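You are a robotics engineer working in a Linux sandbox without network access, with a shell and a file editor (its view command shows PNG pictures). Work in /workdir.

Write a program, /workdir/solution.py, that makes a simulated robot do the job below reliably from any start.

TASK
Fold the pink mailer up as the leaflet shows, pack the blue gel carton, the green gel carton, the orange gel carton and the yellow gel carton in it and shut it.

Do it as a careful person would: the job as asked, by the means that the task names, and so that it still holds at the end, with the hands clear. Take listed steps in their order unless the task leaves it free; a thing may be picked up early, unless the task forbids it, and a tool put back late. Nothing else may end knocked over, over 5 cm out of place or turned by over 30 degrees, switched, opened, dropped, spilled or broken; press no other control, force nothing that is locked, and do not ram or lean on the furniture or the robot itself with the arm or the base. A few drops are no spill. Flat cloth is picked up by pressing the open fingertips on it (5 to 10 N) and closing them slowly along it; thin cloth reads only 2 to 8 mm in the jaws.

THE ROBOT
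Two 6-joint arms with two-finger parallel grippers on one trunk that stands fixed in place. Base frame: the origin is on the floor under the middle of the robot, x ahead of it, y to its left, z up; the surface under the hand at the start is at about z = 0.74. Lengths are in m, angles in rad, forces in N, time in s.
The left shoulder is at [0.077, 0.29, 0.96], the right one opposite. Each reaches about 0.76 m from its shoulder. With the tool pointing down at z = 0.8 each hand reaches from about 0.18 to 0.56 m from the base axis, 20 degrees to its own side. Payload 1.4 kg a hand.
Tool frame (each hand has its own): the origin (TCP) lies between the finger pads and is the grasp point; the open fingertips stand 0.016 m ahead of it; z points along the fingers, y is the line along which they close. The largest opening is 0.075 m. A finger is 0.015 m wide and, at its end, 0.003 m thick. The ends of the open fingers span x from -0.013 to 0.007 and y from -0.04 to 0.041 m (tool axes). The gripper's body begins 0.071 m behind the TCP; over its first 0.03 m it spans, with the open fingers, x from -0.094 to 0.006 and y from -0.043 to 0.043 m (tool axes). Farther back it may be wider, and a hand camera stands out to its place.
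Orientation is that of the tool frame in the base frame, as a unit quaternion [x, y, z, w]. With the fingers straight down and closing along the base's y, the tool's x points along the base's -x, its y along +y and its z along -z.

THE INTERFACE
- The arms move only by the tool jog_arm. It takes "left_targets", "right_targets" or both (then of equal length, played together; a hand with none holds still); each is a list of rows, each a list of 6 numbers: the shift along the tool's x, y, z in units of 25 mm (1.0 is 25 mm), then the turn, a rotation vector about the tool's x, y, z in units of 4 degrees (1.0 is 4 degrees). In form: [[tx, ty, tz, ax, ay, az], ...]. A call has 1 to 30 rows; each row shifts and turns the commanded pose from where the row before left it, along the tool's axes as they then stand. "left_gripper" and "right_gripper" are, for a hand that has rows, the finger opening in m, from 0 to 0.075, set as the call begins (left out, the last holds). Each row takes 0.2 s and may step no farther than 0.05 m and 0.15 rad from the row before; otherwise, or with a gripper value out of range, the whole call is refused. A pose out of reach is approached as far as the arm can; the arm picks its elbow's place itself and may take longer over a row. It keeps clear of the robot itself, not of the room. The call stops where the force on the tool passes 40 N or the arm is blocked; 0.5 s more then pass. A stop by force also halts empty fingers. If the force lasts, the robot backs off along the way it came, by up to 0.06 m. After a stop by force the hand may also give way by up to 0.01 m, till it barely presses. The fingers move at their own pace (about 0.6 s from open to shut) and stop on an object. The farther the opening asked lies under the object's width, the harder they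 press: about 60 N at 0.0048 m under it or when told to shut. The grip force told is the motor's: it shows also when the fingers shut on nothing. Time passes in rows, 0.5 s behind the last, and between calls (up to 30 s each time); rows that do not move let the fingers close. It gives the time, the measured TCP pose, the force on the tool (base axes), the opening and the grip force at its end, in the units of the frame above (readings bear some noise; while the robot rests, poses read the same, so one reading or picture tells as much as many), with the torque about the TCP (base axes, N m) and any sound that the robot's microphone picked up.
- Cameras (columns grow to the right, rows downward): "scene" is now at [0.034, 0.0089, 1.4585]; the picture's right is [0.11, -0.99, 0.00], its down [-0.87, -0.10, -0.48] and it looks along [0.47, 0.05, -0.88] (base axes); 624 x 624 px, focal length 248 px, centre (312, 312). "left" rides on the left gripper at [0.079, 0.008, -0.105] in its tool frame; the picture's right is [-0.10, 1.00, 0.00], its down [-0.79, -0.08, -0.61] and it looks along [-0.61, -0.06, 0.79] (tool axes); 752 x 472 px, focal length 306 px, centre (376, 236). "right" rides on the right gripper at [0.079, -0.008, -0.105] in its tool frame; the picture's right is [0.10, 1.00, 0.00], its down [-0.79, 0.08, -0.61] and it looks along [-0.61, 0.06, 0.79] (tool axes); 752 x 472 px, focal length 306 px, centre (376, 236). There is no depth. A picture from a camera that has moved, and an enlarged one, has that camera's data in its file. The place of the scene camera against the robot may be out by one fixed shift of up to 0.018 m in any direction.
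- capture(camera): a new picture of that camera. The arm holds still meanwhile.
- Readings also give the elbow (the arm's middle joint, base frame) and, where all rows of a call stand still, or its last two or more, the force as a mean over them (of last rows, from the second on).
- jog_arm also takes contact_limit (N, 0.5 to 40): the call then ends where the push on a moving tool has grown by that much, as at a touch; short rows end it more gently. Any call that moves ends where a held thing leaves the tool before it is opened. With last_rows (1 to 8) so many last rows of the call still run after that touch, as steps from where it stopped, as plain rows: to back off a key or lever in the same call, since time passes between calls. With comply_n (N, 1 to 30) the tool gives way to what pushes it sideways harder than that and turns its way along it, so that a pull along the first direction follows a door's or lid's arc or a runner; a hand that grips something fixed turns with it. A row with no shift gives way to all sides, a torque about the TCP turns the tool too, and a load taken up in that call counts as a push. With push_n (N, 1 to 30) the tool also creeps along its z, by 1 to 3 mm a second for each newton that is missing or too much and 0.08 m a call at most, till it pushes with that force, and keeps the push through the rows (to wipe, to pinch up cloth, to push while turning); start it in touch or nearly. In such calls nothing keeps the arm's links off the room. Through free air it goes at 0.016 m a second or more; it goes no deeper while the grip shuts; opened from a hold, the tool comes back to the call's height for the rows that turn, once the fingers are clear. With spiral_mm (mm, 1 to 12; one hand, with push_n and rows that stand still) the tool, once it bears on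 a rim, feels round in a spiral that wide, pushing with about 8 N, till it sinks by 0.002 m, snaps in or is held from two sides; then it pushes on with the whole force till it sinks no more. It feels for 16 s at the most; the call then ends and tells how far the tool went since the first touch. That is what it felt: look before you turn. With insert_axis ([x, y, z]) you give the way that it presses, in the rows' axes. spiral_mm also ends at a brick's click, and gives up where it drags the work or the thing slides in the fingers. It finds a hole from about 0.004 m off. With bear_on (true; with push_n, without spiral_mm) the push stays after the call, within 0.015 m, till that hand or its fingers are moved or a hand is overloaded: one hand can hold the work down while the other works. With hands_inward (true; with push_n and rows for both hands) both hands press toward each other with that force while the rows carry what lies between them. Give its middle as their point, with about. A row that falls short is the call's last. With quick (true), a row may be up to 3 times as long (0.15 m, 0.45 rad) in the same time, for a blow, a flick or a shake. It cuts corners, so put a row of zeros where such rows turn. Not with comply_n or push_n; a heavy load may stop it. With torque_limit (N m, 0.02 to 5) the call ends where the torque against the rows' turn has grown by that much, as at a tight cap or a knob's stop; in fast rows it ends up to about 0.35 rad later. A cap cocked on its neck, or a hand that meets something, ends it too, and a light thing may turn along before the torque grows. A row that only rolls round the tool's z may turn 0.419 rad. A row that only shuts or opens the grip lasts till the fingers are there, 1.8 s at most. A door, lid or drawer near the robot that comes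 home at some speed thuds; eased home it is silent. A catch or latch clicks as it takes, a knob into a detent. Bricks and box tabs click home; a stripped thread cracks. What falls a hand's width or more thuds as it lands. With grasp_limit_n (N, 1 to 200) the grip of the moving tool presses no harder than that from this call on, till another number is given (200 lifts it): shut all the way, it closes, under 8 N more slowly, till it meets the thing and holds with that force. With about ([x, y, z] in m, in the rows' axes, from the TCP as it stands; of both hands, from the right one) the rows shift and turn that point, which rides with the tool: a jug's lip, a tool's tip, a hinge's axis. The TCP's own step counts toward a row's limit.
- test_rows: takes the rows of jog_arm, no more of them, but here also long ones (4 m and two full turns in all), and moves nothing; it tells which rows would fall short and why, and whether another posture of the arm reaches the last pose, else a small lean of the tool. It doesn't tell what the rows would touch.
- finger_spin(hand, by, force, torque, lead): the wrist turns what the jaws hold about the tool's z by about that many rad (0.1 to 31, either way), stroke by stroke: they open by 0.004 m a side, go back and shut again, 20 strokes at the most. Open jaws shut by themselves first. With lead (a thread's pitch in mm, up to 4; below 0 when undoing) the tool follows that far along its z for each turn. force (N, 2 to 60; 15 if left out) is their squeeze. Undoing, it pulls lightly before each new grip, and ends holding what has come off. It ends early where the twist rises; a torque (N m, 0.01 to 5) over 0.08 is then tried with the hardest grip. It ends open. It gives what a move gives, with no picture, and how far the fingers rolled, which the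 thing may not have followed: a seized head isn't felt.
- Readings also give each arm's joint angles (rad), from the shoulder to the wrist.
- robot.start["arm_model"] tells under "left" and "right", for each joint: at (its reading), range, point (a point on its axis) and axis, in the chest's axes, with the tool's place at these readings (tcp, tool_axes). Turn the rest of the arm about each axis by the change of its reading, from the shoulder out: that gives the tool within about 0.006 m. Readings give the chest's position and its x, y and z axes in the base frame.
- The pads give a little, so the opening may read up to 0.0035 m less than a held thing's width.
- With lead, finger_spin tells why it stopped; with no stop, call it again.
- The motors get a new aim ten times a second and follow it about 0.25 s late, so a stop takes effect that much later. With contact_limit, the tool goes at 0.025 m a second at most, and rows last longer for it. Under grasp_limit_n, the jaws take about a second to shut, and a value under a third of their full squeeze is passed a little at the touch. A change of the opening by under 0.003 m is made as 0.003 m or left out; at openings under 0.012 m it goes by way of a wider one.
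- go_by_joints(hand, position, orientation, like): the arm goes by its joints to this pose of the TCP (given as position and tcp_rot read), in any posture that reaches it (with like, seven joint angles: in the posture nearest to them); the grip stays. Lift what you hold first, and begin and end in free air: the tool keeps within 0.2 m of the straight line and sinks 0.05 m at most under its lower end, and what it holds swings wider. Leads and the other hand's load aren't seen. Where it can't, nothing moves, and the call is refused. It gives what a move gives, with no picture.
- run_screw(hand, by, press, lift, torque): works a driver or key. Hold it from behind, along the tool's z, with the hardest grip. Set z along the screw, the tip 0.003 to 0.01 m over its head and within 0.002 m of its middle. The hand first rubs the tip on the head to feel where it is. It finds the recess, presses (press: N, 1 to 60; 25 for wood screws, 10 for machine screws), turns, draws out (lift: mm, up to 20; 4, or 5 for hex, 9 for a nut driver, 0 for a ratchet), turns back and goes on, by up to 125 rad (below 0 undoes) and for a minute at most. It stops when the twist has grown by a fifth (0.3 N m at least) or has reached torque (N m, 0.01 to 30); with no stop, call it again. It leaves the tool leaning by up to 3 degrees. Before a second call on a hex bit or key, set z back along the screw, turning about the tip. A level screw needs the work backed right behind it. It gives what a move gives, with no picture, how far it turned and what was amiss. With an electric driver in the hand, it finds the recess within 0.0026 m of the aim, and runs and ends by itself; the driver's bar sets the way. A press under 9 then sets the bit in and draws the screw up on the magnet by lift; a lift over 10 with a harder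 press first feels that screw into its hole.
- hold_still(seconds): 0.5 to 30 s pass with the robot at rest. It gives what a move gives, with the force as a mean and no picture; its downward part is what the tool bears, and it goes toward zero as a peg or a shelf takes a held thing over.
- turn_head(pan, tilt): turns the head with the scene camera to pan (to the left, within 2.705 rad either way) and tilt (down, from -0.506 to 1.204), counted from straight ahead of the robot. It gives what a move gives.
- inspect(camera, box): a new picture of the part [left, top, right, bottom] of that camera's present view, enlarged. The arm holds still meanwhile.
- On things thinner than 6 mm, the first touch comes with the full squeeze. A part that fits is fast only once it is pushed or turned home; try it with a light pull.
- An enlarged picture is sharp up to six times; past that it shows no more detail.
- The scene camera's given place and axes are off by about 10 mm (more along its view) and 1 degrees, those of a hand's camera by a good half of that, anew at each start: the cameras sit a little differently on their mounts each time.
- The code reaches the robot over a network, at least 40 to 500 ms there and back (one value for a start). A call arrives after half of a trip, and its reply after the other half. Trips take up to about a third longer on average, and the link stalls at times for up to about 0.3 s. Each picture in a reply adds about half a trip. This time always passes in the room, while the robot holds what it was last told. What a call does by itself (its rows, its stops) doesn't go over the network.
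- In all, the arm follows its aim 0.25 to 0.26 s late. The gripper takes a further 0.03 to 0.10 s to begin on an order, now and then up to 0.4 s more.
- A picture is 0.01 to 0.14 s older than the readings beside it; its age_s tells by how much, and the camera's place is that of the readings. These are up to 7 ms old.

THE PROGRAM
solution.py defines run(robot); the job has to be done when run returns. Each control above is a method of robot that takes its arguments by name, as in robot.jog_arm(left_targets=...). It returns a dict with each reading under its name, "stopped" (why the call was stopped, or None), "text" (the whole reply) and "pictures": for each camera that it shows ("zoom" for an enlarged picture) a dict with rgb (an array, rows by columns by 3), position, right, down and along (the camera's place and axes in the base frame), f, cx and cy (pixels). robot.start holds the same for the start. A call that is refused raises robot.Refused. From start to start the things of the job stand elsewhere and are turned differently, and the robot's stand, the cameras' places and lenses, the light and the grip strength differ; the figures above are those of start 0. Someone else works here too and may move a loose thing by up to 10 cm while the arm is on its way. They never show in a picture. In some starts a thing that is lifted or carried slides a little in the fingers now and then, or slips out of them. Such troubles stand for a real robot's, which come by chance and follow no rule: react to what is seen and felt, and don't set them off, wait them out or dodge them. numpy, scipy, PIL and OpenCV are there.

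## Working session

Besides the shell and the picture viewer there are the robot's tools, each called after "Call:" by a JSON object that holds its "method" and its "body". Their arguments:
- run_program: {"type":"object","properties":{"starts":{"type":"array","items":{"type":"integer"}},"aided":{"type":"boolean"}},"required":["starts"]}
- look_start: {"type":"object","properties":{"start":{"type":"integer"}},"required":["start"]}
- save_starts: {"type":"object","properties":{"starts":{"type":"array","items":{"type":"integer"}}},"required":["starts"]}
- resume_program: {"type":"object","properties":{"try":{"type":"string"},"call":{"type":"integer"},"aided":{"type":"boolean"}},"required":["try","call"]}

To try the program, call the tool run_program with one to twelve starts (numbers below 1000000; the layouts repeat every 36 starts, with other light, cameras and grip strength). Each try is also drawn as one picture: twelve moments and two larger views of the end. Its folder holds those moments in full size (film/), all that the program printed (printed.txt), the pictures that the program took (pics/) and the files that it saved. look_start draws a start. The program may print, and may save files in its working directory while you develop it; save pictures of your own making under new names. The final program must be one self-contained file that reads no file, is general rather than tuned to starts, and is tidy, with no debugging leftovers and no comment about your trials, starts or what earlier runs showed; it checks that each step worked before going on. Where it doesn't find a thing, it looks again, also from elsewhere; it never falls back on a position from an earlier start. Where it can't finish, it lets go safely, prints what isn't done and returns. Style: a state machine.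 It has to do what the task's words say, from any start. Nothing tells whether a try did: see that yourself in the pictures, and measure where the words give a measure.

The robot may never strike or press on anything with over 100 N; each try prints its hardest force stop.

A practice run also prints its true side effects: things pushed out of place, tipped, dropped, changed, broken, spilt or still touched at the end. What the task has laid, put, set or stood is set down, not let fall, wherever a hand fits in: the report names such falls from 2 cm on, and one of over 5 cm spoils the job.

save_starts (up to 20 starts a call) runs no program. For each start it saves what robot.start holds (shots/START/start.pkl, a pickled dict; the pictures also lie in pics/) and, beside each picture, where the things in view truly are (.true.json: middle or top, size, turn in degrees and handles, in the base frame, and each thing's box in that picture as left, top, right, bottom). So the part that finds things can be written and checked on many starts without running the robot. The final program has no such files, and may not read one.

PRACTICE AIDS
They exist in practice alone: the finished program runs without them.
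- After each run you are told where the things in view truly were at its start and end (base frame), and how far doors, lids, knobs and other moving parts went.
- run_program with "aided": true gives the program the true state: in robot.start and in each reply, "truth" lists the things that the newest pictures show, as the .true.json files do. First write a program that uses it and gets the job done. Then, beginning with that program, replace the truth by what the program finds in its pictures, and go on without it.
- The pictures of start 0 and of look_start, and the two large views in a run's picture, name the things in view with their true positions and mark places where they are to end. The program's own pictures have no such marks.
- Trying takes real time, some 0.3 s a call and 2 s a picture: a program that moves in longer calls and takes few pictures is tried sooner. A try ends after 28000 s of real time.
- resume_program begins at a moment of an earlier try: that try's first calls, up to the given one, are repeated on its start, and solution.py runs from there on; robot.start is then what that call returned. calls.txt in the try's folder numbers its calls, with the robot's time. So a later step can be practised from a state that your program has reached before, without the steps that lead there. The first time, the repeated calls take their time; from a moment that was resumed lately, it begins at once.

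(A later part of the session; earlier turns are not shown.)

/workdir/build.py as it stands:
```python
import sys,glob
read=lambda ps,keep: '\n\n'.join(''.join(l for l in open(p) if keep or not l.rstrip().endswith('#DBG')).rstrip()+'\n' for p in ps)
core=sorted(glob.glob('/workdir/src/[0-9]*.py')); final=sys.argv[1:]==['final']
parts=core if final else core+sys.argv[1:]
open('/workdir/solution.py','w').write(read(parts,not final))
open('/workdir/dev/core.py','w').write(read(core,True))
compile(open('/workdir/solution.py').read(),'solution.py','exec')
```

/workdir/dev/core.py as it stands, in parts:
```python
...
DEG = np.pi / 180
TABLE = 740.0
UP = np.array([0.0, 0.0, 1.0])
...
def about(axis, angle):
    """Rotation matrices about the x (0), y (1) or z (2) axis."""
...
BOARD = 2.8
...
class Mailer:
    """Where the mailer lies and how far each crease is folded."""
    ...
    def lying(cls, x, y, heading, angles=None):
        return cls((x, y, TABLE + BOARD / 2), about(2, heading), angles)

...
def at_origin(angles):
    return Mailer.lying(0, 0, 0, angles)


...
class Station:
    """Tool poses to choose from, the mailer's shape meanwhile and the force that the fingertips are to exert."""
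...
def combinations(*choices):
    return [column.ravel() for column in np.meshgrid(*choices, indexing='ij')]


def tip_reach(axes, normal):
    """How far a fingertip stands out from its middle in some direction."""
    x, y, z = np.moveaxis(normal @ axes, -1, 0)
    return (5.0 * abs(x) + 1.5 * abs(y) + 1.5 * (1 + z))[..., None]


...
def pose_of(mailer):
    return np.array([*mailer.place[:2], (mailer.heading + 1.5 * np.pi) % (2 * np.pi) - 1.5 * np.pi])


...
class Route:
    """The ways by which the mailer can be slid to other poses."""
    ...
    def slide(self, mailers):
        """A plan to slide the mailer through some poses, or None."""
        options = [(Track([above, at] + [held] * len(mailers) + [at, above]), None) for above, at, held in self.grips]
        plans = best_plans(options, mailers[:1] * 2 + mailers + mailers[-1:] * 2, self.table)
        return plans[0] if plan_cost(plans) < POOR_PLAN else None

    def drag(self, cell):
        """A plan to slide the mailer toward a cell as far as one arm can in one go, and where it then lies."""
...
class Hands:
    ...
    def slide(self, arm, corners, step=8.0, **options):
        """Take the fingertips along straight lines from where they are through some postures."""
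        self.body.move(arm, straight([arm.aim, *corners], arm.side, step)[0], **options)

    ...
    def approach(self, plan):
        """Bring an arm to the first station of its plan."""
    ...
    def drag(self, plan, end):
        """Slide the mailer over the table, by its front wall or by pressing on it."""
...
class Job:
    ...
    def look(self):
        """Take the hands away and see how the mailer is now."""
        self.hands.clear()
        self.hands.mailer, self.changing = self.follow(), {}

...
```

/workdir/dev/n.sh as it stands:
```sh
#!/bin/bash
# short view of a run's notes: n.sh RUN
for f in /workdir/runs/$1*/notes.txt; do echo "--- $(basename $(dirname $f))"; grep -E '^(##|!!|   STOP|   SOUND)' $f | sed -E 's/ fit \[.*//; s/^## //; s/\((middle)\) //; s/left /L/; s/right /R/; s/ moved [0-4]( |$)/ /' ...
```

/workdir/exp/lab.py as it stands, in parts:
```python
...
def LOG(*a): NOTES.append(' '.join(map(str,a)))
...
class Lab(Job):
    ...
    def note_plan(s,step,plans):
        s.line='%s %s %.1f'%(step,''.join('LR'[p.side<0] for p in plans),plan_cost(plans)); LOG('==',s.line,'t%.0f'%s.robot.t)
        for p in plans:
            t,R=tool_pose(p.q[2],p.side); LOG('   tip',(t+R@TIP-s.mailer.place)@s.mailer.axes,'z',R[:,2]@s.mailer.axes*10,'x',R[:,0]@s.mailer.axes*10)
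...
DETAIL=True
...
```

```bash
cd /workdir; dev/n.sh 075 | uniq | cut -c1-130; cat src/58_planner.py
```

```text
--- 075_start0
c76 drag to [360. 120.  30.] L 0.2 ->  | (349,131,77) moved 15
c159 pry front L 0.3 -> F=23 | (348,130,77) 
c178 fold front L 0.0 -> F=82 | (348,133,78) 
c194 drag to [340. 140.  20.] L 0.0 ->  | (342,140,20) 
c216 pry ear (Lback ear) L 0.1 -> LBE=26 | (341,140,20) 
!! Trouble in fold_walls: the fingers missed the card
c231 raise back (Lback ear) L 0.2 -> B=0 LBE=9 | (342,138,19) 
c254 pry ear (Lback ear) L 0.1 -> LBE=32 | (340,139,19) 
c273 raise back (Lback ear) L 0.2 -> B=21 LBE=31 | (332,131,18) moved 12
!! Trouble in fold_walls: the mailer has been moved
c282 fold back (Lback ear) L 0.2 ->  | (332,131,18) 
!! Trouble in fold_walls: the fingers missed the card
c297 fold back (Lback ear) L 0.2 -> B=21 LBE=25 | (333,116,20) moved 14
!! Trouble in fold_walls: the fingers missed the card
c310 fold back (Lback ear) L 0.2 -> B=21 LBE=25 | (333,103,22) moved 13
!! Trouble in fold_walls: the fingers missed the card
c325 fold back (Lback ear) L 0.2 -> B=21 LBE=25 | (331,91,25) moved 12
!! Trouble in fold_walls: the fingers missed the card
c340 fold back (Lback ear) L 0.3 -> B=21 LBE=25 | (330,79,28) moved 12
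c357 drag to [360.  20.  10.] L 0.0 -> F=72 | (355,21,10) moved 5
c377 fold back (Lback ear) L 0.1 -> B=76 LBE=0 Lw=-8 | (358,14,11) moved 8
c398 drag to [380.  60.   0.] L 0.0 -> B=72 | (381,59,0) 
   STOP stopped in row 5 (Lhand): the held thing left the tool; the commanded pose is now the measured one
c422 pry side (Linner) L 0.1 -> Li=20 | (380,59,-0) 
c441 pry side (Rinner) R 0.1 -> Ri=19 | (380,59,-0) 
c485 fold ear (Rfront ear) RL 0.0 -> F=73 RFE=89 | (380,59,-0) 
c528 fold ear (Lfront ear) LR 0.0 -> F=76 LFE=91 | (381,59,-0) 
c572 fold ear (Rback ear) RL 0.0 -> B=67 RBE=90 | (381,59,-0) 
c618 fold ear (Lback ear) LR 0.1 -> LBE=89 | (381,59,-0) 
c667 lift side (right) RL 0.0 -> Ro=51 Ri=21 | (381,59,0) 
c686 curl side (right) R 0.0 -> Ro=44 Rt=43 Ri=16 | (377,59,0) 
   STOP stopped in row 1 (Rhand): the held thing Lthe tool; the commanded pose is now the measured one
   SOUND click, click
c831 roll first side (right) RL 0.2 -> F=91 B=88 Ro=90 Rt=80 Ri=99 LFE=83 LBE=82 | (383,58,-1) moved 6
c877 lift side (left) LR 0.0 -> LFE=90 Lo=51 Li=21 | (383,58,-1) 
c896 curl side (left) L 0.0 -> LBE=89 Lo=45 Lt=48 Li=14 | (379,57,-2) 
   SOUND click, click
   STOP stopped in row 1 (Lhand): the held thing left the tool; the commanded pose is now the measured one
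c942 roll side (left) LR 0.2 -> F=89 B=89 Lo=90 Lt=81 Li=98 | (379,57,-2) 
c977 fold tuck RL 0.0 -> lid=-19 tuck=72 | (379,57,-2) 
c1022 fold wing (Rwing) RL 0.0 -> tuck=59 Rw=92 | (379,57,-2) 
c1067 fold wing (Lwing) LR 0.1 -> Lw=90 | (379,57,-2) 
c1096 pack blue R 0.0 ->  | (379,57,-2) 
c1129 pack yellow R 0.1 ->  | (379,57,-2) 
!! Trouble in pack: no carton can be reached
c1129 (look) ->  | (379,57,-2) 
!! Trouble in pack: no carton can be reached
c1129 (look) ->  | (379,57,-2) 
!! Trouble in pack: no carton can be reached
c1129 (look) ->  | (379,57,-2) 
!! Trouble in pack: no carton can be reached
c1129 (look) ->  | (379,57,-2) 
!! Trouble in pack: no carton can be reached
c1129 (look) ->  | (379,57,-2) 
!! Trouble in pack: no carton can be reached
c1129 (look) ->  | (379,57,-2) 
!! Trouble in pack: no carton can be reached
c1129 (look) ->  | (379,57,-2) 
!! Trouble in pack: no carton can be reached
c1129 (look) ->  | (379,57,-2) 
!! Trouble in pack: no carton can be reached
c1129 (look) ->  | (379,57,-2) 
!! Trouble in pack: no carton can be reached
c1129 (look) ->  | (379,57,-2) 
!! Trouble in pack: no carton can be reached
c1129 (look) ->  | (379,57,-2) 
!! Trouble in pack: no carton can be reached
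c1129 (look) ->  | (379,57,-2) 
!! Trouble in pack: no carton can be reached
c1129 (look) ->  | (379,57,-2) 
!! Trouble in pack: no carton can be reached
c1129 (look) ->  | (379,57,-2) 
!! Trouble in pack: no carton can be reached
c1129 (look) ->  | (379,57,-2) 
!! Trouble in pack: no carton can be reached
c1129 (look) ->  | (379,57,-2) 
!! Trouble in pack: no carton can be reached
c1129 (look) ->  | (379,57,-2) 
!! Trouble in pack: no carton can be reached
c1129 (look) ->  | (379,57,-2) 
!! Trouble in pack: no carton can be reached
c1129 (look) ->  | (379,57,-2) 
!! Trouble in pack: no carton can be reached
!! Not done: stopped in pack; the mailer is not shut; cartons not packed: green, orange.
--- 075_start15
c77 drag to [320. 220.  50.] L 0.2 ->  | (345,208,19) moved 28
c97 drag to [320. 220.  50.] L 0.2 ->  | (341,206,19) moved 26
c117 drag to [320. 220.  50.] L 0.2 ->  | (339,203,20) moved 26
c137 drag to [320. 220.  50.] L 0.2 ->  | (338,202,20) moved 25
c156 drag to [320. 220.  50.] L 0.2 ->  | (336,201,20) moved 25
!! Trouble in fold_walls: no way to pry front (middle)
!! Not done: stopped in fold_walls; the mailer is not shut; cartons not packed: blue, green, orange, yellow.
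--- 075_start2
c74 drag to [360.  20.  20.] L 0.2 ->  | (339,-6,6) moved 33
c93 drag to [360.  20.  20.] L 0.3 ->  | (351,12,6) moved 12
c112 drag to [360.  20.  20.] L 0.3 ->  | (355,17,6) moved 6
c131 drag to [360.  20.  20.] L 0.3 ->  | (357,18,6) 
c150 drag to [360.  20.  20.] L 0.3 ->  | (357,18,6) 
!! Trouble in fold_walls: no way to pry front (middle)
!! Not done: stopped in fold_walls; the mailer is not shut; cartons not packed: blue, green, orange, yellow.
# ---------------------------------------------------------------- choosing plans, and places for the mailer
# A pose of the mailer is x, y and its heading; the last counts as the arc that a point of the lid goes.

POSE_SCALE = np.array([1.0, 1.0, 150.0])
POSE_STEP = np.array([20.0, 20.0, 10 * DEG])
POSES = np.array([260.0, -160.0, -130 * DEG]) + POSE_STEP * np.moveaxis(np.indices((14, 28, 15)), 0, -1)
HOME = np.array([390.0, 60.0, -90 * DEG])
GOOD_PLAN, POOR_PLAN = 0.3, 0.9


def pose_of(mailer):
    return np.array([*mailer.place[:2], (mailer.heading + 1.5 * np.pi) % (2 * np.pi) - 1.5 * np.pi])


def pose_distance(a, b):
    return np.linalg.norm((a - b) * POSE_SCALE, axis=-1)


def plan_cost(plans):
    return sum(plan.cost for plan in plans) if plans else np.inf


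def best_plans(options, mailer, table):
    """The cheapest plans, for the working arm and any holding one, among some choices; None if none can be done."""
    best = None
    for work, hold in options:
        for side in SIDES:
            plans = solve_pair(work, hold, mailer, side, table) if hold else (work.solve(mailer, side, table),)
            if plans and plans[0] and plan_cost(plans) < plan_cost(best):
                best = plans
    return best


def mailer_room(mailer, table, poses):
    """How far the card would be from other things, and its base from dropping off the table, in some poses."""
    origins, axes = frames_of(at_origin(mailer.angles))
    edge = (origins[EDGE_PANEL] + apply(axes[EDGE_PANEL], EDGE_POINT))[EDGE_IS_CUT][::3]
    points = np.vstack([CUBE[::2] * (75, 25, 0), edge]) @ np.swapaxes(about(2, poses[..., 2]), -1, -2) + poses[..., None, :] * (1, 1, 0)
    balls = np.concatenate([points, np.zeros(points.shape[:-1] + (1,))], -1).astype('f4')
    return np.minimum(table.room(balls[..., 4:, :]).min(-1), table.support(points[..., :4, :]).min(-1))


class Route:
    """The ways by which the mailer can be slid to other poses."""

    STEPS = np.moveaxis(np.indices((3, 3, 3)), 0, -1).reshape(-1, 3)

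    def __init__(self, mailer, table, empty):
        self.mailer, self.table, self.start = mailer, table, pose_of(mailer)
        self.grips = [grip(mailer.angles) for grip, fits in ((pinch_drag, mailer.angles['front'] > STANDING), (press_drag, empty)) if fits]
        self.room, self.least = mailer_room(mailer, table, POSES), min(mailer_room(mailer, table, self.start) - 1, 4)
        toll = 1 + np.maximum(15 - self.room, 0) ** 2 / 20 + 1e3 * (self.room < self.least - 8)
        away = pose_distance(POSES, self.start)
        self.length = self.direct = np.where(away < away.min() + 15, away * toll, np.inf)
        strides = pose_distance(POSE_STEP * (self.STEPS - 1), 0)[:, None, None, None] * toll
        for _ in range(45):
            padded = np.pad(self.length, 1, constant_values=np.inf)
            tries = np.array([padded[tuple(map(slice, step, step + toll.shape))] for step in self.STEPS]) + strides
            self.length = tries.min(0)
        tries[13] = np.inf
        self.back = self.STEPS[tries.argmin(0)] - 1

    def goals(self):
        """The cells that can be reached, those near the usual place of work first."""
        cells = np.argwhere((self.room > 8) & (self.length < 3000))
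        remoteness = (pose_distance(POSES, HOME) + 0.2 * self.length + 4 * np.maximum(20 - self.room, 0))[tuple(cells.T)]
        order = np.argsort(remoteness)
        return list(zip(map(tuple, cells[order]), remoteness[order]))

    def poses_to(self, cell):
        corners = [POSES[cell]]
        while self.length[cell] < self.direct[cell]:
            cell = tuple(cell + self.back[cell])
            corners.append(POSES[cell])
        poses = [self.start]
        while corners:
            for index, corner in enumerate(corners):
                line = np.linspace(poses[-1], corner, 2 + int(pose_distance(poses[-1], corner) / 12))[1:]
                if index == len(corners) - 1 or mailer_room(self.mailer, self.table, line).min() >= self.least:
                    break
            poses, corners = poses + list(line), corners[:index]
        return [Mailer.lying(*pose, self.mailer.angles) for pose in poses]

    def slide(self, mailers):
        """A plan to slide the mailer through some poses, or None."""
        options = [(Track([above, at] + [held] * len(mailers) + [at, above]), None) for above, at, held in self.grips]
        plans = best_plans(options, mailers[:1] * 2 + mailers + mailers[-1:] * 2, self.table)
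        return plans[0] if plan_cost(plans) < POOR_PLAN else None

    def drag(self, cell):
        """A plan to slide the mailer toward a cell as far as one arm can in one go, and where it then lies."""
        mailers = self.poses_to(cell)
        for count in np.unique(np.ceil(np.linspace(0, len(mailers), 7)[1:]).astype(int).clip(2))[::-1]:
            plan = self.slide(mailers[:count])
            if plan:
                return plan, mailers[count - 1]
        raise Trouble('no way to slide the mailer')

    def find_place(self, cost_at, most=80):
        """The cell in which the mailer lies best by some measure of cost, and that cost."""
        best, tried = (np.inf, None, np.inf), {}
        for coarse in (True, False):
            for cell, remoteness in self.goals():
                if remoteness / 500 + 0.1 > best[0] or len(tried) > most + 25 * (not coarse):
                    break
                near = [cost for other, cost in tried.items() if pose_distance(POSES[other], POSES[cell]) < 45]
                if cell not in tried and (not near if coarse else min(near, default=np.inf) < best[2] + 0.2):
                    mailer = Mailer.lying(*POSES[cell], self.mailer.angles)
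                    tried[cell] = cost_at(mailer)
                    if tried[cell] + remoteness / 500 < best[0] and self.slide([mailer]):
                        best = tried[cell] + remoteness / 500, cell, tried[cell]
        return best[1:]


def snug(block):
    """A carton as it counts when the fingers work beside it."""
    return Block(block.middle, CARTON - (0, 5, 3), block.heading)


def handy_spots(mailer, table, carton):
    """Ways to lay a carton on the free table near the mailer, the shortest moves first."""
    x, y, heading = combinations(np.arange(300, 561, 40.0), np.arange(-320, 441, 40.0), np.arange(-90, 90, 30) * DEG)
    middles = np.c_[x, y, np.full(len(x), TABLE + CARTON[2] / 2)]
    balls = placed(CARTON_BALLS, middles, about(2, heading))
    good = np.flatnonzero((table.room(balls).min(1) > 25) & (table.support(balls).min(1) > 30)
                          & (np.min([mailer.distance(name, middles) for name in PANELS], axis=0) > 85))
    order = np.argsort(np.linalg.norm(middles[good] - carton.middle, axis=1) + 2 * abs(x[good] - 380) + 60 * abs(heading[good]))
    return [Block(middles[k], CARTON, heading[k]) for k in good[order]]


def single_plan(tracks, mailer, table):
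    return best_plans([(track, None) for track in tracks], mailer, table)


def pick_cost(mailer, table, carton):
    return plan_cost(single_plan([Track(carton_stations(mailer, carton, *FETCH_GRIPS)[0])], mailer, table))


def packing_cost(mailer, table, place):
    """How ill the mailer lies for packing the cartons that are left."""
    bare = table.holding({})
    costs = [plan_cost(single_plan([pack_track(mailer, carton, place)], mailer, bare)) for carton in table.cartons.values()]
    costs = [cost if cost < GOOD_PLAN else min(cost, pick_cost(mailer, bare, carton) + 0.25, 2.0)
             for cost, carton in zip(costs, table.cartons.values())]
    return (np.mean(costs) + max(costs)) / 2 + 2 * (abs(pose_of(mailer) - HOME) > (70, 150, 25 * DEG)).any()


def carton_plan(mailer, table, place):
    """What to do next for a place in the mailer: pack a carton, fetch one nearer or rake one. Gives that, its colour and a plan."""
    cartons = sorted(table.cartons.items(), key=lambda item: min(np.linalg.norm(item[1].middle - arm_base(side)) for side in SIDES))
    beside = {colour: table.holding({other: snug(block) for other, block in cartons if other != colour}) for colour, _ in cartons}
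    found = [('pack', colour, single_plan([pack_track(mailer, carton, place)], mailer, beside[colour])) for colour, carton in cartons]

    def least():
        return min(plan_cost(plans) for *_, plans in found)

    for colour, carton in cartons:
        if least() > GOOD_PLAN and pick_cost(mailer, beside[colour], carton) < least():
            handy = (spot for spot in handy_spots(mailer, beside[colour], carton)[:150]
                     if plan_cost(single_plan([pack_track(mailer, spot, place)], mailer, beside[colour])) < GOOD_PLAN)
            for spot, _ in zip(handy, range(12)):
                tracks = [fetch_track(mailer, carton, spot, end) for end in (0, np.pi)]
                found.append(('fetch', colour, single_plan(tracks, mailer, beside[colour])))
                if least() < GOOD_PLAN:
                    break
    if least() > POOR_PLAN:
        colour, carton = cartons[0]
        way = np.sign((mailer.place - carton.middle) @ carton.axes[:, 1])
        found.append(('rake', colour, single_plan([rake_track(mailer, carton, way, RAKE)], mailer, beside[colour])))
    kind, colour, plans = min(found, key=lambda each: plan_cost(each[2]) + 0.15 * (each[0] != 'pack'))
    if not plans:
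        raise Trouble('no carton can be reached')
    return kind, colour, plans[0]
```

```bash
cd /workdir && for r in 074_start23 075_start0 075_start2 075_start15; do echo $r; stat -c '%y %n' runs/$r/* runs/$r | cut -c12-19,36- | head -8; ls -lt --time-style=full-iso runs/$r/pics | sed -n '2p;$p' | awk '{print $7,$9}'; ls runs/$r/pics/*.png | wc -l; done
```

```text
074_start23
00:00:00 runs/074_start23/calls.txt
23:05:39 runs/074_start23/film
00:00:00 runs/074_start23/film.png
23:05:06 runs/074_start23/meta.pkl
23:05:06 runs/074_start23/notes.txt
23:05:06 runs/074_start23/pics
23:05:06 runs/074_start23/printed.txt
22:46:03 runs/074_start23/solution.py
00:00:00.000000000 1019_scene.json
00:00:00.000000000 898_zoom.png
68
075_start0
00:00:00 runs/075_start0/calls.txt
23:51:33 runs/075_start0/film
00:00:00 runs/075_start0/film.png
23:50:45 runs/075_start0/meta.pkl
23:50:45 runs/075_start0/notes.txt
23:50:44 runs/075_start0/pics
23:50:45 runs/075_start0/printed.txt
23:06:50 runs/075_start0/solution.py
00:00:00.000000000 000_left.json
00:00:00.000000000 993_zoom.png
247
075_start2
00:00:00 runs/075_start2/calls.txt
23:13:11 runs/075_start2/film
00:00:00 runs/075_start2/film.png
23:12:56 runs/075_start2/meta.pkl
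23:12:56 runs/075_start2/notes.txt
23:12:56 runs/075_start2/pics
23:12:56 runs/075_start2/printed.txt
23:06:50 runs/075_start2/solution.py
00:00:00.000000000 000_left.json
00:00:00.000000000 249_scene.png
56
075_start15
00:00:00 runs/075_start15/calls.txt
23:13:45 runs/075_start15/film
00:00:00 runs/075_start15/film.png
23:13:36 runs/075_start15/meta.pkl
23:13:36 runs/075_start15/notes.txt
23:13:36 runs/075_start15/pics
23:13:36 runs/075_start15/printed.txt
23:06:50 runs/075_start15/solution.py
00:00:00.000000000 000_left.json
00:00:00.000000000 249_scene.png
56
```

```bash
cd /workdir && sed -n 1,32p runs/075_start2/notes.txt | cut -c1-170; echo; sed -n 1,18p runs/075_start15/notes.txt | cut -c1-170; grep -n "def press_drag" -A22 src/37_moves.py
```

```text
   check 212 19
CAL 10 / 10 off [ 3.1 12.8] [[0.6, 0.9, 0.7, 0.3, 0.2, 0.1], [1.3, 1.2, 1.8, 0.3, 0.3, 0.2]] camshift [ 12.3   9.1 -18.6]
    [ 1.8  0.3 -0.4  3.2  1.4  5.7] [  79.2    9.4 -100.3]
    [ 1.8  0.3 -0.7 -1.9  0.4  1.3] [  75.3  -11.6 -107.3]
   cartons [[14.0, 21.0], [16.0, 22.0], [18.0, 22.0], [20.0, 24.0]]
== drag to [360.  20.  20.] L 0.2 t97
   tip [ -0.  -20.    1.4] z [  0.   0. -10.] x [-10.  -0.  -0.]
   check 100 1
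 pushed  l c69 gap 71.8 lag -4 2 1 rot 0 0 -0 F -2 1 -6 |  | mv -68 53 -2 
 dragged l c71 gap 71.8 lag -1 2 3 rot 0 -0 -0 F 0 -0 -1 |  | mv 18 -27 -16 
## c74 drag to [360.  20.  20.] L 0.2 ->  | (339,-6,6) moved 33 fit [-2.4  0.6  1.9] 259/32
== drag to [360.  20.  20.] L 0.3 t142
   tip [  0.  -20.    1.4] z [  0.   0. -10.] x [-10.  -0.  -0.]
   check 107 26
 pushed  l c88 gap 71.8 lag 4 -0 0 rot 0 -1 -0 F -4 1 -8 |  | mv -14 17 -2 
 dragged l c90 gap 71.8 lag -2 2 2 rot 0 0 0 F -0 0 -1 |  | mv 7 -9 -16 
## c93 drag to [360.  20.  20.] L 0.3 ->  | (351,12,6) moved 12 fit [-3.4  1.3  1.7] 285/35
== drag to [360.  20.  20.] L 0.3 t180
   tip [  0.  -20.    1.4] z [  0.   0. -10.] x [-10.   0.  -0.]
   check 140 22
 pushed  l c107 gap 71.4 lag 3 -0 1 rot -0 -0 0 F -2 2 -8 |  | mv -3 9 -2 
 dragged l c109 gap 71.8 lag 2 -2 2 rot -0 -0 0 F -0 0 -2 |  | mv 4 -2 -16 
## c112 drag to [360.  20.  20.] L 0.3 ->  | (355,17,6) moved 6 fit [-3.7  0.9  1.6] 288/33
== drag to [360.  20.  20.] L 0.3 t218
   tip [  0.  -20.    1.4] z [  0.   0. -10.] x [-10.  -0.  -0.]
   check 145 20
 pushed  l c126 gap 71.4 lag 1 -3 0 rot -0 0 -0 F -1 2 -8 |  | mv 1 5 -2 
 dragged l c128 gap 71.8 lag 1 -1 3 rot -0 0 0 F -0 1 -2 |  | mv 3 -1 -16 
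## c131 drag to [360.  20.  20.] L 0.3 ->  | (357,18,6) moved 4 fit [-3.1  1.1  1.6] 288/33
== drag to [360.  20.  20.] L 0.3 t256
   tip [  0.  -20.    1.4] z [  0.   0. -10.] x [-10.   0.  -0.]
   check 147 17

   check 269 18
CAL 10 / 10 off [11.5  0.9] [[0.9, 1.4, 2.0, 0.4, 0.4, 0.1], [0.7, 0.7, 2.2, 0.5, 0.3, 0.3]] camshift [ 18.6  -3.9 -15.7]
    [ 0.5 -0.3  0.3 -3.3 -0.8  2.2] [  76.2    6.6 -102. ]
    [-0.2  0.1 -0.3 -2.5  0.2 -0.9] [  82.7   -5.  -104.4]
   cartons [[13.0, 3.0], [12.0, 3.0], [14.0, 4.0], [12.0, 4.0]]
== drag to [320. 220.  50.] L 0.2 t116
   tip [  0.  -20.    1.4] z [  0.   0. -10.] x [-10.  -0.  -0.]
   check 167 12
 pushed  l c72 gap 72.5 lag -4 -4 -2 rot -1 1 -0 F 2 -0 -6 |  | mv 9 -22 2 
 dragged l c74 gap 72.5 lag -4 0 -2 rot -0 1 0 F 0 -0 1 |  | mv 26 7 -31 
## c77 drag to [320. 220.  50.] L 0.2 ->  | (345,208,19) moved 28 fit [ 0.5 -0.5  0. ] 275/14
== drag to [320. 220.  50.] L 0.2 t161
   tip [  0.  -20.    1.4] z [  0.   0. -10.] x [-10.  -0.  -0.]
   check 119 12
 pushed  l c92 gap 72.2 lag -4 -3 -2 rot -1 1 -0 F 2 -0 -6 |  | mv 1 -4 -0 
 dragged l c94 gap 72.5 lag -6 1 -2 rot 0 1 -0 F 1 -0 1 |  | mv 26 3 -31 
## c97 drag to [320. 220.  50.] L 0.2 ->  | (341,206,19) moved 26 fit [-0.  -0.1  0.4] 264/19
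== drag to [320. 220.  50.] L 0.2 t203
357:def press_drag(angles):
358-    """The open fingertips press on the card, which sticks to them better than to the table."""
359-    mailer, depths = at_origin(angles), [-20.0, 20.0] + [100.0, 170.0] * int(angles['back'] < 4 * DEG)
360-    u, v, twist, lean = combinations([-55.0, 0.0, 55.0], depths, np.arange(0, 360, 24) * DEG, np.arange(-36, 37, 18) * DEG)
361-    axes = about(2, twist) @ about(1, np.pi + lean)
362-    tips, cost = np.c_[u, v, TABLE + BOARD + tip_reach(axes, UP)], 1.5 + lean ** 2 + (u / 150) ** 2 + (v / 200) ** 2
363-    return [Station(mailer, tips + UP * 35, axes, DRAG_GAP, touch=False, cost=cost),
364-            Station(mailer, tips + UP * 4, axes, DRAG_GAP), Station(mailer, tips, axes, DRAG_GAP, force=-UP * DRAG_PRESS)]
365-
366-
367-def wing_track(angles, side, last):
368-    """The shut fingers push a wing of the standing lid over; the lid gives way a little meanwhile."""
369-    mailer, name = at_origin(angles), f'{SIDES[side]} wing'
370-    folds = fold_angles(angles[name], last)
371-    moments = crease_moments(name, folds, angles[name])
372-    leans = 10 * DEG * np.cos(folds) * moments / moments.max()
373-    shapes = [mailer.folded({name: angle, 'lid': angles['lid'] + lean}) for angle, lean in zip(folds, leans)]
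374-    return free_track(stroke_stations(shapes, name, [panel_spot(name, 42.0, 190.0)] * len(folds), [{name: m} for m in moments]))
375-
376-
377-def tuck_track(angles, last, lean):
378-    """The fingers pinch the tuck flap and fold it over; they push the lid back, since the wrist can't turn that far."""
379-    mailer, folds, stations = at_origin(angles), fold_angles(angles['tuck'], last), []
```

```bash
cd /workdir; grep -n "DRAG_" src/*.py | head -4; for r in 057 058 061; do grep -E "^## .*drag" runs/$r*/notes.txt | head -2 | cut -c1-140; done; sed -n 1,200p src/40_motion.py
```

```text
src/37_moves.py:4:HOLD_PRESS, CINCH_PRESS, SEAT_PRESS, DRAG_PRESS, DRAG_GAP = 18.0, 11.0, 15.0, 7.0, 72.0
src/37_moves.py:363:    return [Station(mailer, tips + UP * 35, axes, DRAG_GAP, touch=False, cost=cost),
src/37_moves.py:364:            Station(mailer, tips + UP * 4, axes, DRAG_GAP), Station(mailer, tips, axes, DRAG_GAP, force=-UP * DRAG_PRESS)]
## c68 drag to [360. 220.  40.] L 0.2 ->  | (344,278,75) moved 60 fit [-0.4  0.2 -0.3] 242/7
## c183 drag to [320. 180.  20.] L 0.0 ->  | (323,179,20) moved 3 fit [ 0.8  0.8 -0.2] 341/13
## c288 drag to [380. 100.   0.] L 0.0 ->  | (382,100,-0) moved 2 fit [ 0.8  1.  -0. ] 224/154
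## c329 drag to [380. 200.  10.] L 0.0 ->  | (381,198,10) moved 2 fit [ 0.9  0.2 -0.1] 226/152
## c200 drag to [320. 160.  20.] L 0.0 -> LFE=3 | (323,161,20) moved 3 fit [-1.7  0.7 -2.2] 347/14
## c307 drag to [380.  60.   0.] L 0.0 -> B=73 | (381,60,-0) moved 1 fit [-5.5 -1.5 -2. ] 355/26
# ---------------------------------------------------------------- moving the arms

FLEX_PER_NM = np.array([0, 0, 0, 0.6, 0.6, 0.6]) * DEG
MOST_BIAS = np.array([0.06, 0.06, 0.06, 0.12, 0.12, 0.08])
STICTION = np.array([0.26, 0.70, 0.44, 0.41, 0.44, 0.40]) * DEG


class Arm:
    """One arm. Postures are true joint angles: the readings corrected by what its camera has shown."""

    def __init__(self, name, side):
        self.name, self.side = name, side
        self.offsets = np.zeros(6)
        self.reading = self.mount = self.command = self.aim = self.load = None
        self.gap = self.opening = 75.0
        self.lean, self.bias = np.zeros(6), np.zeros(6)

    def read(self, reply):
        angles = reply[self.name + '_joint angles']
        self.reading = np.array([-self.side * angles[0], angles[1], angles[3], angles[4],
                                 self.side * (angles[5] - np.pi / 2), -self.side * angles[6]])
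        self.gap = 1000 * reply[self.name + '_finger_gap']

    def true(self, reading):
        return reading + self.offsets - FLEX_PER_NM * gravity_load(reading)

    def as_read(self, q):
        return q - self.offsets + FLEX_PER_NM * gravity_load(q)

    @property
    def q(self):
        return self.true(self.reading)

    @property
    def pose(self):
        return tool_pose(self.q, self.side)

    @property
    def lag(self):
        """From where the fingertips are to where they are meant to be."""
        tcp, axes = tool_pose(self.aim, self.side)
        return tcp + axes @ TIP - self.point()

    def point(self, spot=TIP):
        tcp, axes = self.pose
        return tcp + axes @ spot

    def posture(self, point, axes, spot=TIP):
        """The posture that brings a spot of the tool to a point."""
        return joints_for(point - apply(axes, spot), axes, self.side)

    def balls(self):
        return arm_balls(self.q, self.side, self.gap)

    def camera(self, q):
        """The place and axes of the hand's camera in some postures."""
        tcp, axes = tool_pose(q, self.side)
        return tcp + axes @ self.mount[0], axes @ self.mount[1]

    def commands(self, path, force=None, spot=TIP):
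        """Commands that take the soft, sticking joints along a path while a spot of the tool pushes with a force."""
        leans = []
        for step in np.diff(np.vstack([self.aim, path]), axis=0):
            self.lean = np.clip(self.lean + step / (0.08 * DEG), -1, 1)
            leans.append(self.lean)
        self.aim = path[-1]
        commands = self.as_read(path) + STICTION * np.array(leans) + self.bias
        if force is not None:
            rates = spot_rates(path, self.side, np.reshape(spot, (-1, 1, 3)))
            commands = commands + apply(rates, np.asarray(force, float)) / STIFFNESS
        return commands

    def correct(self):
        """Push harder toward where the arm is meant to be, up to a limit."""
        error = self.aim - self.q
        self.bias = np.clip(self.bias + error - np.clip(error, -0.1 * DEG, 0.1 * DEG), -MOST_BIAS, MOST_BIAS)

    def rows_to(self, commands):
        """Rows of jog_arm that lead from the present command through the given ones."""
        places, axes = tool_pose(np.vstack([self.command, commands]), self.side)
        back = np.swapaxes(axes[:-1], 1, 2)
        return np.c_[apply(back, np.diff(places, axis=0)) / 25, turn_vector(back @ axes[1:]) / (4 * DEG)].tolist()


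class Body:
    """Both arms and the link to the robot."""

    def __init__(self, robot):
        self.robot = robot
        self.arms = self.left, self.right = Arm('left', 1), Arm('right', -1)
        self.heard = ''
        self.log = []  #DBG
        self.take(robot.start)
        for arm in self.arms:
            arm.command, arm.aim = arm.reading, arm.q

    def other(self, arm):
        return self.arms[arm is self.left]

    def take(self, reply):
        self.reply = reply
        self.heard += reply.get('heard') or ''
        for arm in self.arms:
            arm.read(reply)
            self.log.append((arm.name, arm.command, arm.reading, reply['t'], reply.get('stopped')))  #DBG

    def anchor(self, arm, reading):
        """Give the arm an absolute command, so that the rows start from a known pose."""
        tcp, axes = tool_pose(reading, arm.side)
        self.take(self.robot.go_by_joints(hand=arm.name, position=(tcp / 1000).tolist(),
                                          orientation=Rotation.from_matrix(axes).as_quat().tolist()))
        arm.command, arm.aim, arm.lean = reading, arm.true(reading), np.zeros(6)

    def move(self, arm, path, force=None, spot=TIP, **options):
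        self.send({arm: arm.commands(np.atleast_2d(path), force, spot)}, **options)

    def wait(self, seconds):
        self.take(self.robot.hold_still(seconds=seconds))

    def settle(self, arm, tolerance=0.7):
        """Nudge a free arm until its readings are where it is meant to be."""
        for _ in range(4):
            error = arm.aim - arm.q
            if np.linalg.norm(error * JOINT_REACH) < 1.5 * tolerance:
                break
            wrong = abs(error * JOINT_REACH) > tolerance / 2
            lean = np.where(wrong, np.sign(error), arm.lean)
            step = wrong * error + 0.85 * STICTION * (lean - arm.lean)
            arm.lean = lean
            self.send({arm: np.array([arm.command + step] * 2)})

    def send(self, commands, **options):
        """Play joint commands (one a row) for one or both arms."""
        count = max(map(len, commands.values()))
        commands = {arm: rows[np.minimum(np.arange(count), len(rows) - 1)] for arm, rows in commands.items()}
        sizes = np.max([np.linalg.norm(np.reshape(arm.rows_to(rows), (-1, 2, 3)), axis=2).max(1)
                        for arm, rows in commands.items()], axis=0)
        clock = np.r_[0, np.cumsum(np.floor(sizes / 1.8) + 1)]
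        ticks = np.arange(1, clock[-1] + 1)
        commands = {arm: np.stack([np.interp(ticks, clock, column) for column in np.vstack([arm.command, rows]).T], 1)
                    for arm, rows in commands.items()}
        for first in range(0, len(ticks), 30):
            call, parts = dict(options), {arm: rows[first:first + 30] for arm, rows in commands.items()}
            for arm, part in parts.items():
                call[arm.name + '_targets'], call[arm.name + '_gripper'] = arm.rows_to(part), arm.opening / 1000
                arm.command = part[-1]
            self.take(self.robot.jog_arm(**call))
            stopped = self.reply['stopped']
            if stopped and 'left the tool' in stopped and all(arm.load is None for arm in commands):
                row = first + int(re.search(r'row (\d+)', stopped)[1]) - 1
                rest = {arm: commands[arm][row:] if arm in commands else arm.command[None] for arm in self.arms}
                for arm in self.arms:
                    arm.command = arm.reading
                return self.send(rest, **options)
            if stopped or 'short by' in self.reply['text']:
                for arm in self.arms if stopped else commands:
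                    arm.command, arm.aim = arm.reading, arm.q
                raise Trouble(f"the arm was stopped: {stopped or self.reply['text']}")


def timed(path, scene, side, gap):
    """Postures along a path, one for each row; the rows are the shorter, the nearer the arm is to something."""
    fine = np.vstack([path[0]] + [joint_line(a, b, 5.0) for a, b in zip(path, path[1:])])
    step = np.clip(0.5 * minimum_filter1d(scene.room(fine[1:], side, gap, 80.0), 15), 9.0, 40.0)
    places, axes = tool_pose(fine, side)
    turns = np.linalg.norm(turn_vector(np.swapaxes(axes[:-1], 1, 2) @ axes[1:]), axis=1)
    cost = np.maximum(np.linalg.norm(np.diff(places, axis=0), axis=1) / step, turns / np.minimum(0.11, step / 150))
    clock = np.r_[0, np.cumsum(cost + 1e-9)]
    ticks = np.linspace(0, clock[-1], int(clock[-1]) + 2)[1:]
    return np.stack([np.interp(ticks, clock, column) for column in fine.T], 1)


def straight(corners, side, step, turn_step=3 * DEG):
    """Postures, one for each row, that take the fingertips along straight lines through some postures.

    Also gives for each how many corners lie behind it.
    """
    tcp, axes = tool_pose(np.asarray(corners), side)
    tips, turns = tcp + axes @ TIP, turn_vector(np.swapaxes(axes[:-1], 1, 2) @ axes[1:])
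    rows = np.maximum(np.linalg.norm(np.diff(tips, axis=0), axis=1) / step, np.linalg.norm(turns, axis=1) / turn_step)
    clock = np.r_[0, np.cumsum(rows + 1e-6)]
    progress = np.interp(np.linspace(0, clock[-1], int(clock[-1]) + 2)[1:], clock, np.arange(len(tips)))
    k = np.minimum(progress.astype(int), len(turns) - 1)
    share = (progress - k)[:, None]
    axes = axes[k] @ turn(turns[k] * share)
    path = joints_for(tips[k] + share * (tips[k + 1] - tips[k]) - axes @ TIP, axes, side)
    return np.where(np.isnan(path), np.asarray(corners)[k + 1], path), progress


def between(values, progress):
    values = np.asarray(values, float)
    return np.stack([np.interp(progress, np.arange(len(values)), column) for column in values.T], -1)
```

```bash
cd /workdir && cat > exp/x.py <<'E'
RESUME=('075_start2',74,'trial'); STOP_AT=None; DETAIL=False
def trial(s):
    import itertools
    for press,gap,depth,d in ((7,72,-20.,(0,0,15)),(18,72,-20.,(0,0,15)),(18,72,-20.,(-20,60,15)),(18,72,98.,(20,-60,-15)),(18,72,98.,(0,0,-15)),(11,72,98.,(0,0,15))):
        m=s.mailer; start=pose_of(m); goal=start+np.array(d)*(1,1,DEG)
        mailer=at_origin(m.angles)
        u,v,twist,lean=combinations([0.0],[depth],np.array([0,180,15,195,-15,165,90,270])*DEG,np.array([0.,18,-18])*DEG)
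        if depth>50: keep=abs(np.cos(twist))<0.5
        axes=about(2,twist)@about(1,np.pi+lean)
        tips,cost=np.c_[u,v,TABLE+BOARD+tip_reach(axes,UP)],1.5+3*lean**2
        st=[Station(mailer,tips+UP*35,axes,gap,touch=False,cost=cost),Station(mailer,tips+UP*4,axes,gap),Station(mailer,tips,axes,gap,force=-UP*press)]
        r=Route(m,s.table,True); r.grips=[st]
        ms=[Mailer.lying(*p,m.angles) for p in np.linspace(start,goal,7)]
        plan=r.slide(ms)
        if not plan: LOG('no plan',press,d); continue
        s.note_plan('press %s depth %s by %s'%(press,depth,d),[plan])
        s.hands.approach(plan); s.hands.drag(plan,ms[-1]); s.look()
        LOG('## got',(pose_of(s.mailer)-start)/(1,1,DEG))
Lab.trial=trial
E
python3 build.py exp/lab.py exp/x.py
```

```text
(no output)
```

Call:
{"method": "resume_program", "body": {"try": "075_start2", "call": 74, "aided": true}}

```text
start 2: the program ran to its end; ended at 327 s after 121 calls; force stops 0; side effects: none; picture: runs/076_start2/film.png
truly, at the start (base frame, m): pink mailer middle [0.293, -0.092, 0.741], turned -86.0 degrees; blue gel carton middle [0.495, -0.426, 0.766], turned -168.0 degrees; pink mailer inside top [0.297, -0.091, 0.743], turned -86.0 degrees; green gel carton middle [0.506, -0.495, 0.766], turned -173.0 degrees; orange gel carton middle [0.518, -0.564, 0.766], turned -170.0 degrees; yellow gel carton middle [0.529, -0.633, 0.766], turned -174.0 degrees; pink mailer left outer wall middle [0.283, 0.048, 0.741], turned to 0.0 degrees (shut 90.0, open 0.0); pink mailer left wall top middle [0.28, 0.083, 0.741], turned to 0.0 degrees (shut 90.0, open 0.0); pink mailer left front ear middle [0.187, 0.036, 0.741], turned to -0.0 degrees (shut 90.0, open 0.0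); pink mailer left back ear middle [0.38, 0.05, 0.741], turned to 0.0 degrees (shut 90.0, open 0.0); pink mailer left inner wall middle [0.277, 0.117, 0.741], turned to 0.0 degrees (shut 90.0, open 0.0); pink mailer front wall middle [0.196, -0.099, 0.741], turned to 0.0 degrees (shut 90.0, open 0.0); pink mailer back wall middle [0.391, -0.084, 0.741], turned to -0.0 degrees (shut 90.0, open 0.0); pink mailer left lid wing middle [0.48, 0.043, 0.741], turned to 0.0 degrees (shut 90.0, open 0.0); pink mailer lid middle [0.487, -0.077, 0.741], turned to 0.0 degrees (shut 90.0, open 0.0); pink mailer right outer wall middle [0.304, -0.231, 0.741], turned to 0.0 degrees (shut 90.0, open 0.0)
truly, at the end (base frame, m): pink mailer middle [0.329, -0.012, 0.742], turned -89.0 degrees; blue gel carton middle [0.495, -0.426, 0.766], turned -168.0 degrees; pink mailer inside top [0.333, -0.012, 0.743], turned -89.0 degrees; green gel carton middle [0.506, -0.495, 0.766], turned -173.0 degrees; orange gel carton middle [0.518, -0.564, 0.766], turned -170.0 degrees; yellow gel carton middle [0.529, -0.633, 0.766], turned -174.0 degrees; pink mailer left inner wall middle [0.324, 0.197, 0.742], turned to 0.0 degrees (shut 90.0, open 0.0); pink mailer right inner wall middle [0.333, -0.221, 0.742], turned to -0.0 degrees (shut 90.0, open 0.0); pink mailer left wall top middle [0.325, 0.163, 0.742], turned to 0.0 degrees (shut 90.0, open 0.0); pink mailer right front ear middle [0.235, -0.149, 0.742], turned to 0.0 degrees (shut 90.0, open 0.0); pink mailer left front ear middle [0.229, 0.121, 0.742], turned to 0.0 degrees (shut 90.0, open 0.0); pink mailer right wall top middle [0.332, -0.187, 0.742], turned to -0.0 degrees (shut 90.0, open 0.0)
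truly, parts that move: pink mailer left outer wall turns from 90 (shut) to 0 (open) degrees: 0 at the start, 0 to 0 on the way, 0 at the end; pink mailer left wall top turns from 90 (shut) to 0 (open) degrees: 0 at the start, 0 to 0 on the way, 0 at the end; pink mailer left front ear turns from 90 (shut) to 0 (open) degrees: -0 at the start, -0 to -0 on the way, 0 at the end; pink mailer left back ear turns from 90 (shut) to 0 (open) degrees: 0 at the start, 0 to 0 on the way, 0 at the end; pink mailer left inner wall turns from 90 (shut) to 0 (open) degrees: 0 at the start, 0 to 0 on the way, 0 at the end; pink mailer front wall turns from 90 (shut) to 0 (open) degrees: 0 at the start, 0 to 0 on the way, 0 at the end; pink mailer back wall turns from 90 (shut) to 0 (open) degrees: -0 at the start, -0 to -0 on the way, -0 at the end; pink mailer left lid wing turns from 90 (shut) to 0 (open) degrees: 0 at the start, 0 to 0.1 on the way, 0.1 at the end
Done: the mailer is folded, packed and shut.
t 327 calls 195 cpu 3
```

```bash
cd /workdir; grep -E "^(==|   tip| pushed|## got|no plan|!!)" runs/076*/notes.txt | cut -c1-130
```

```text
== press 7 depth -20.0 by (0, 0, 15) L 0.3 t144
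   tip [  0.  -20.    1.4] z [  0.   0. -10.] x [-10.   0.  -0.]
 pushed  l c91 gap 71.4 lag -2 -2 0 rot -0 1 -1 F 1 0 -8 |  | mv 1 2 -2 
## got [-0.  -0.1  0. ]
== press 18 depth -20.0 by (0, 0, 15) R 0.3 t173
   tip [ -0.  -20.    1.4] z [ -0.   0. -10.] x [ 9.7  2.6 -0. ]
 pushed  r c109 gap 71.8 lag -10 -6 -0 rot -2 3 -1 F 5 3 -18 |  | mv 1 2 -2 
## got [ 0.6 -0.9  0.1]
== press 18 depth -20.0 by (-20, 60, 15) L 0.3 t204
   tip [  0.  -20.    1.4] z [  0.   0. -10.] x [ -0. -10.  -0.]
 pushed  l c129 gap 71.8 lag -6 1 -3 rot 1 1 0 F -4 -4 -16 |  | mv -44 -13 -3 
## got [-21.8  42.6  -1.6]
== press 18 depth 98.0 by (20, -60, -15) R 0.4 t232
   tip [-0.  98.   1.4] z [ -0.   0. -10.] x [ 9.7  2.6 -0. ]
 pushed  r c150 gap 72.2 lag -22 2 -0 rot 0 6 -1 F 7 3 -17 |  | mv 39 15 -3 
## got [ 14.2 -39.7  -1.8]
== press 18 depth 98.0 by (0, 0, -15) R 0.3 t265
   tip [ 0.  98.   1.4] z [ -0.   0. -10.] x [ 9.7  2.6 -0. ]
 pushed  r c169 gap 71.8 lag -10 2 -1 rot -0 3 -0 F 5 -1 -17 |  | mv 1 2 -2 
## got [-0.2 -0.5 -0. ]
== press 11 depth 98.0 by (0, 0, 15) L 0.3 t296
   tip [ 0.  98.   1.4] z [  0.   0. -10.] x [-10.  -0.  -0.]
 pushed  l c188 gap 71.8 lag 6 2 0 rot 0 -2 0 F -5 -2 -10 |  | mv -4 1 -2 
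## got [-2.7  5.7  0.5]
!! Done: the mailer is folded, packed and shut.
```

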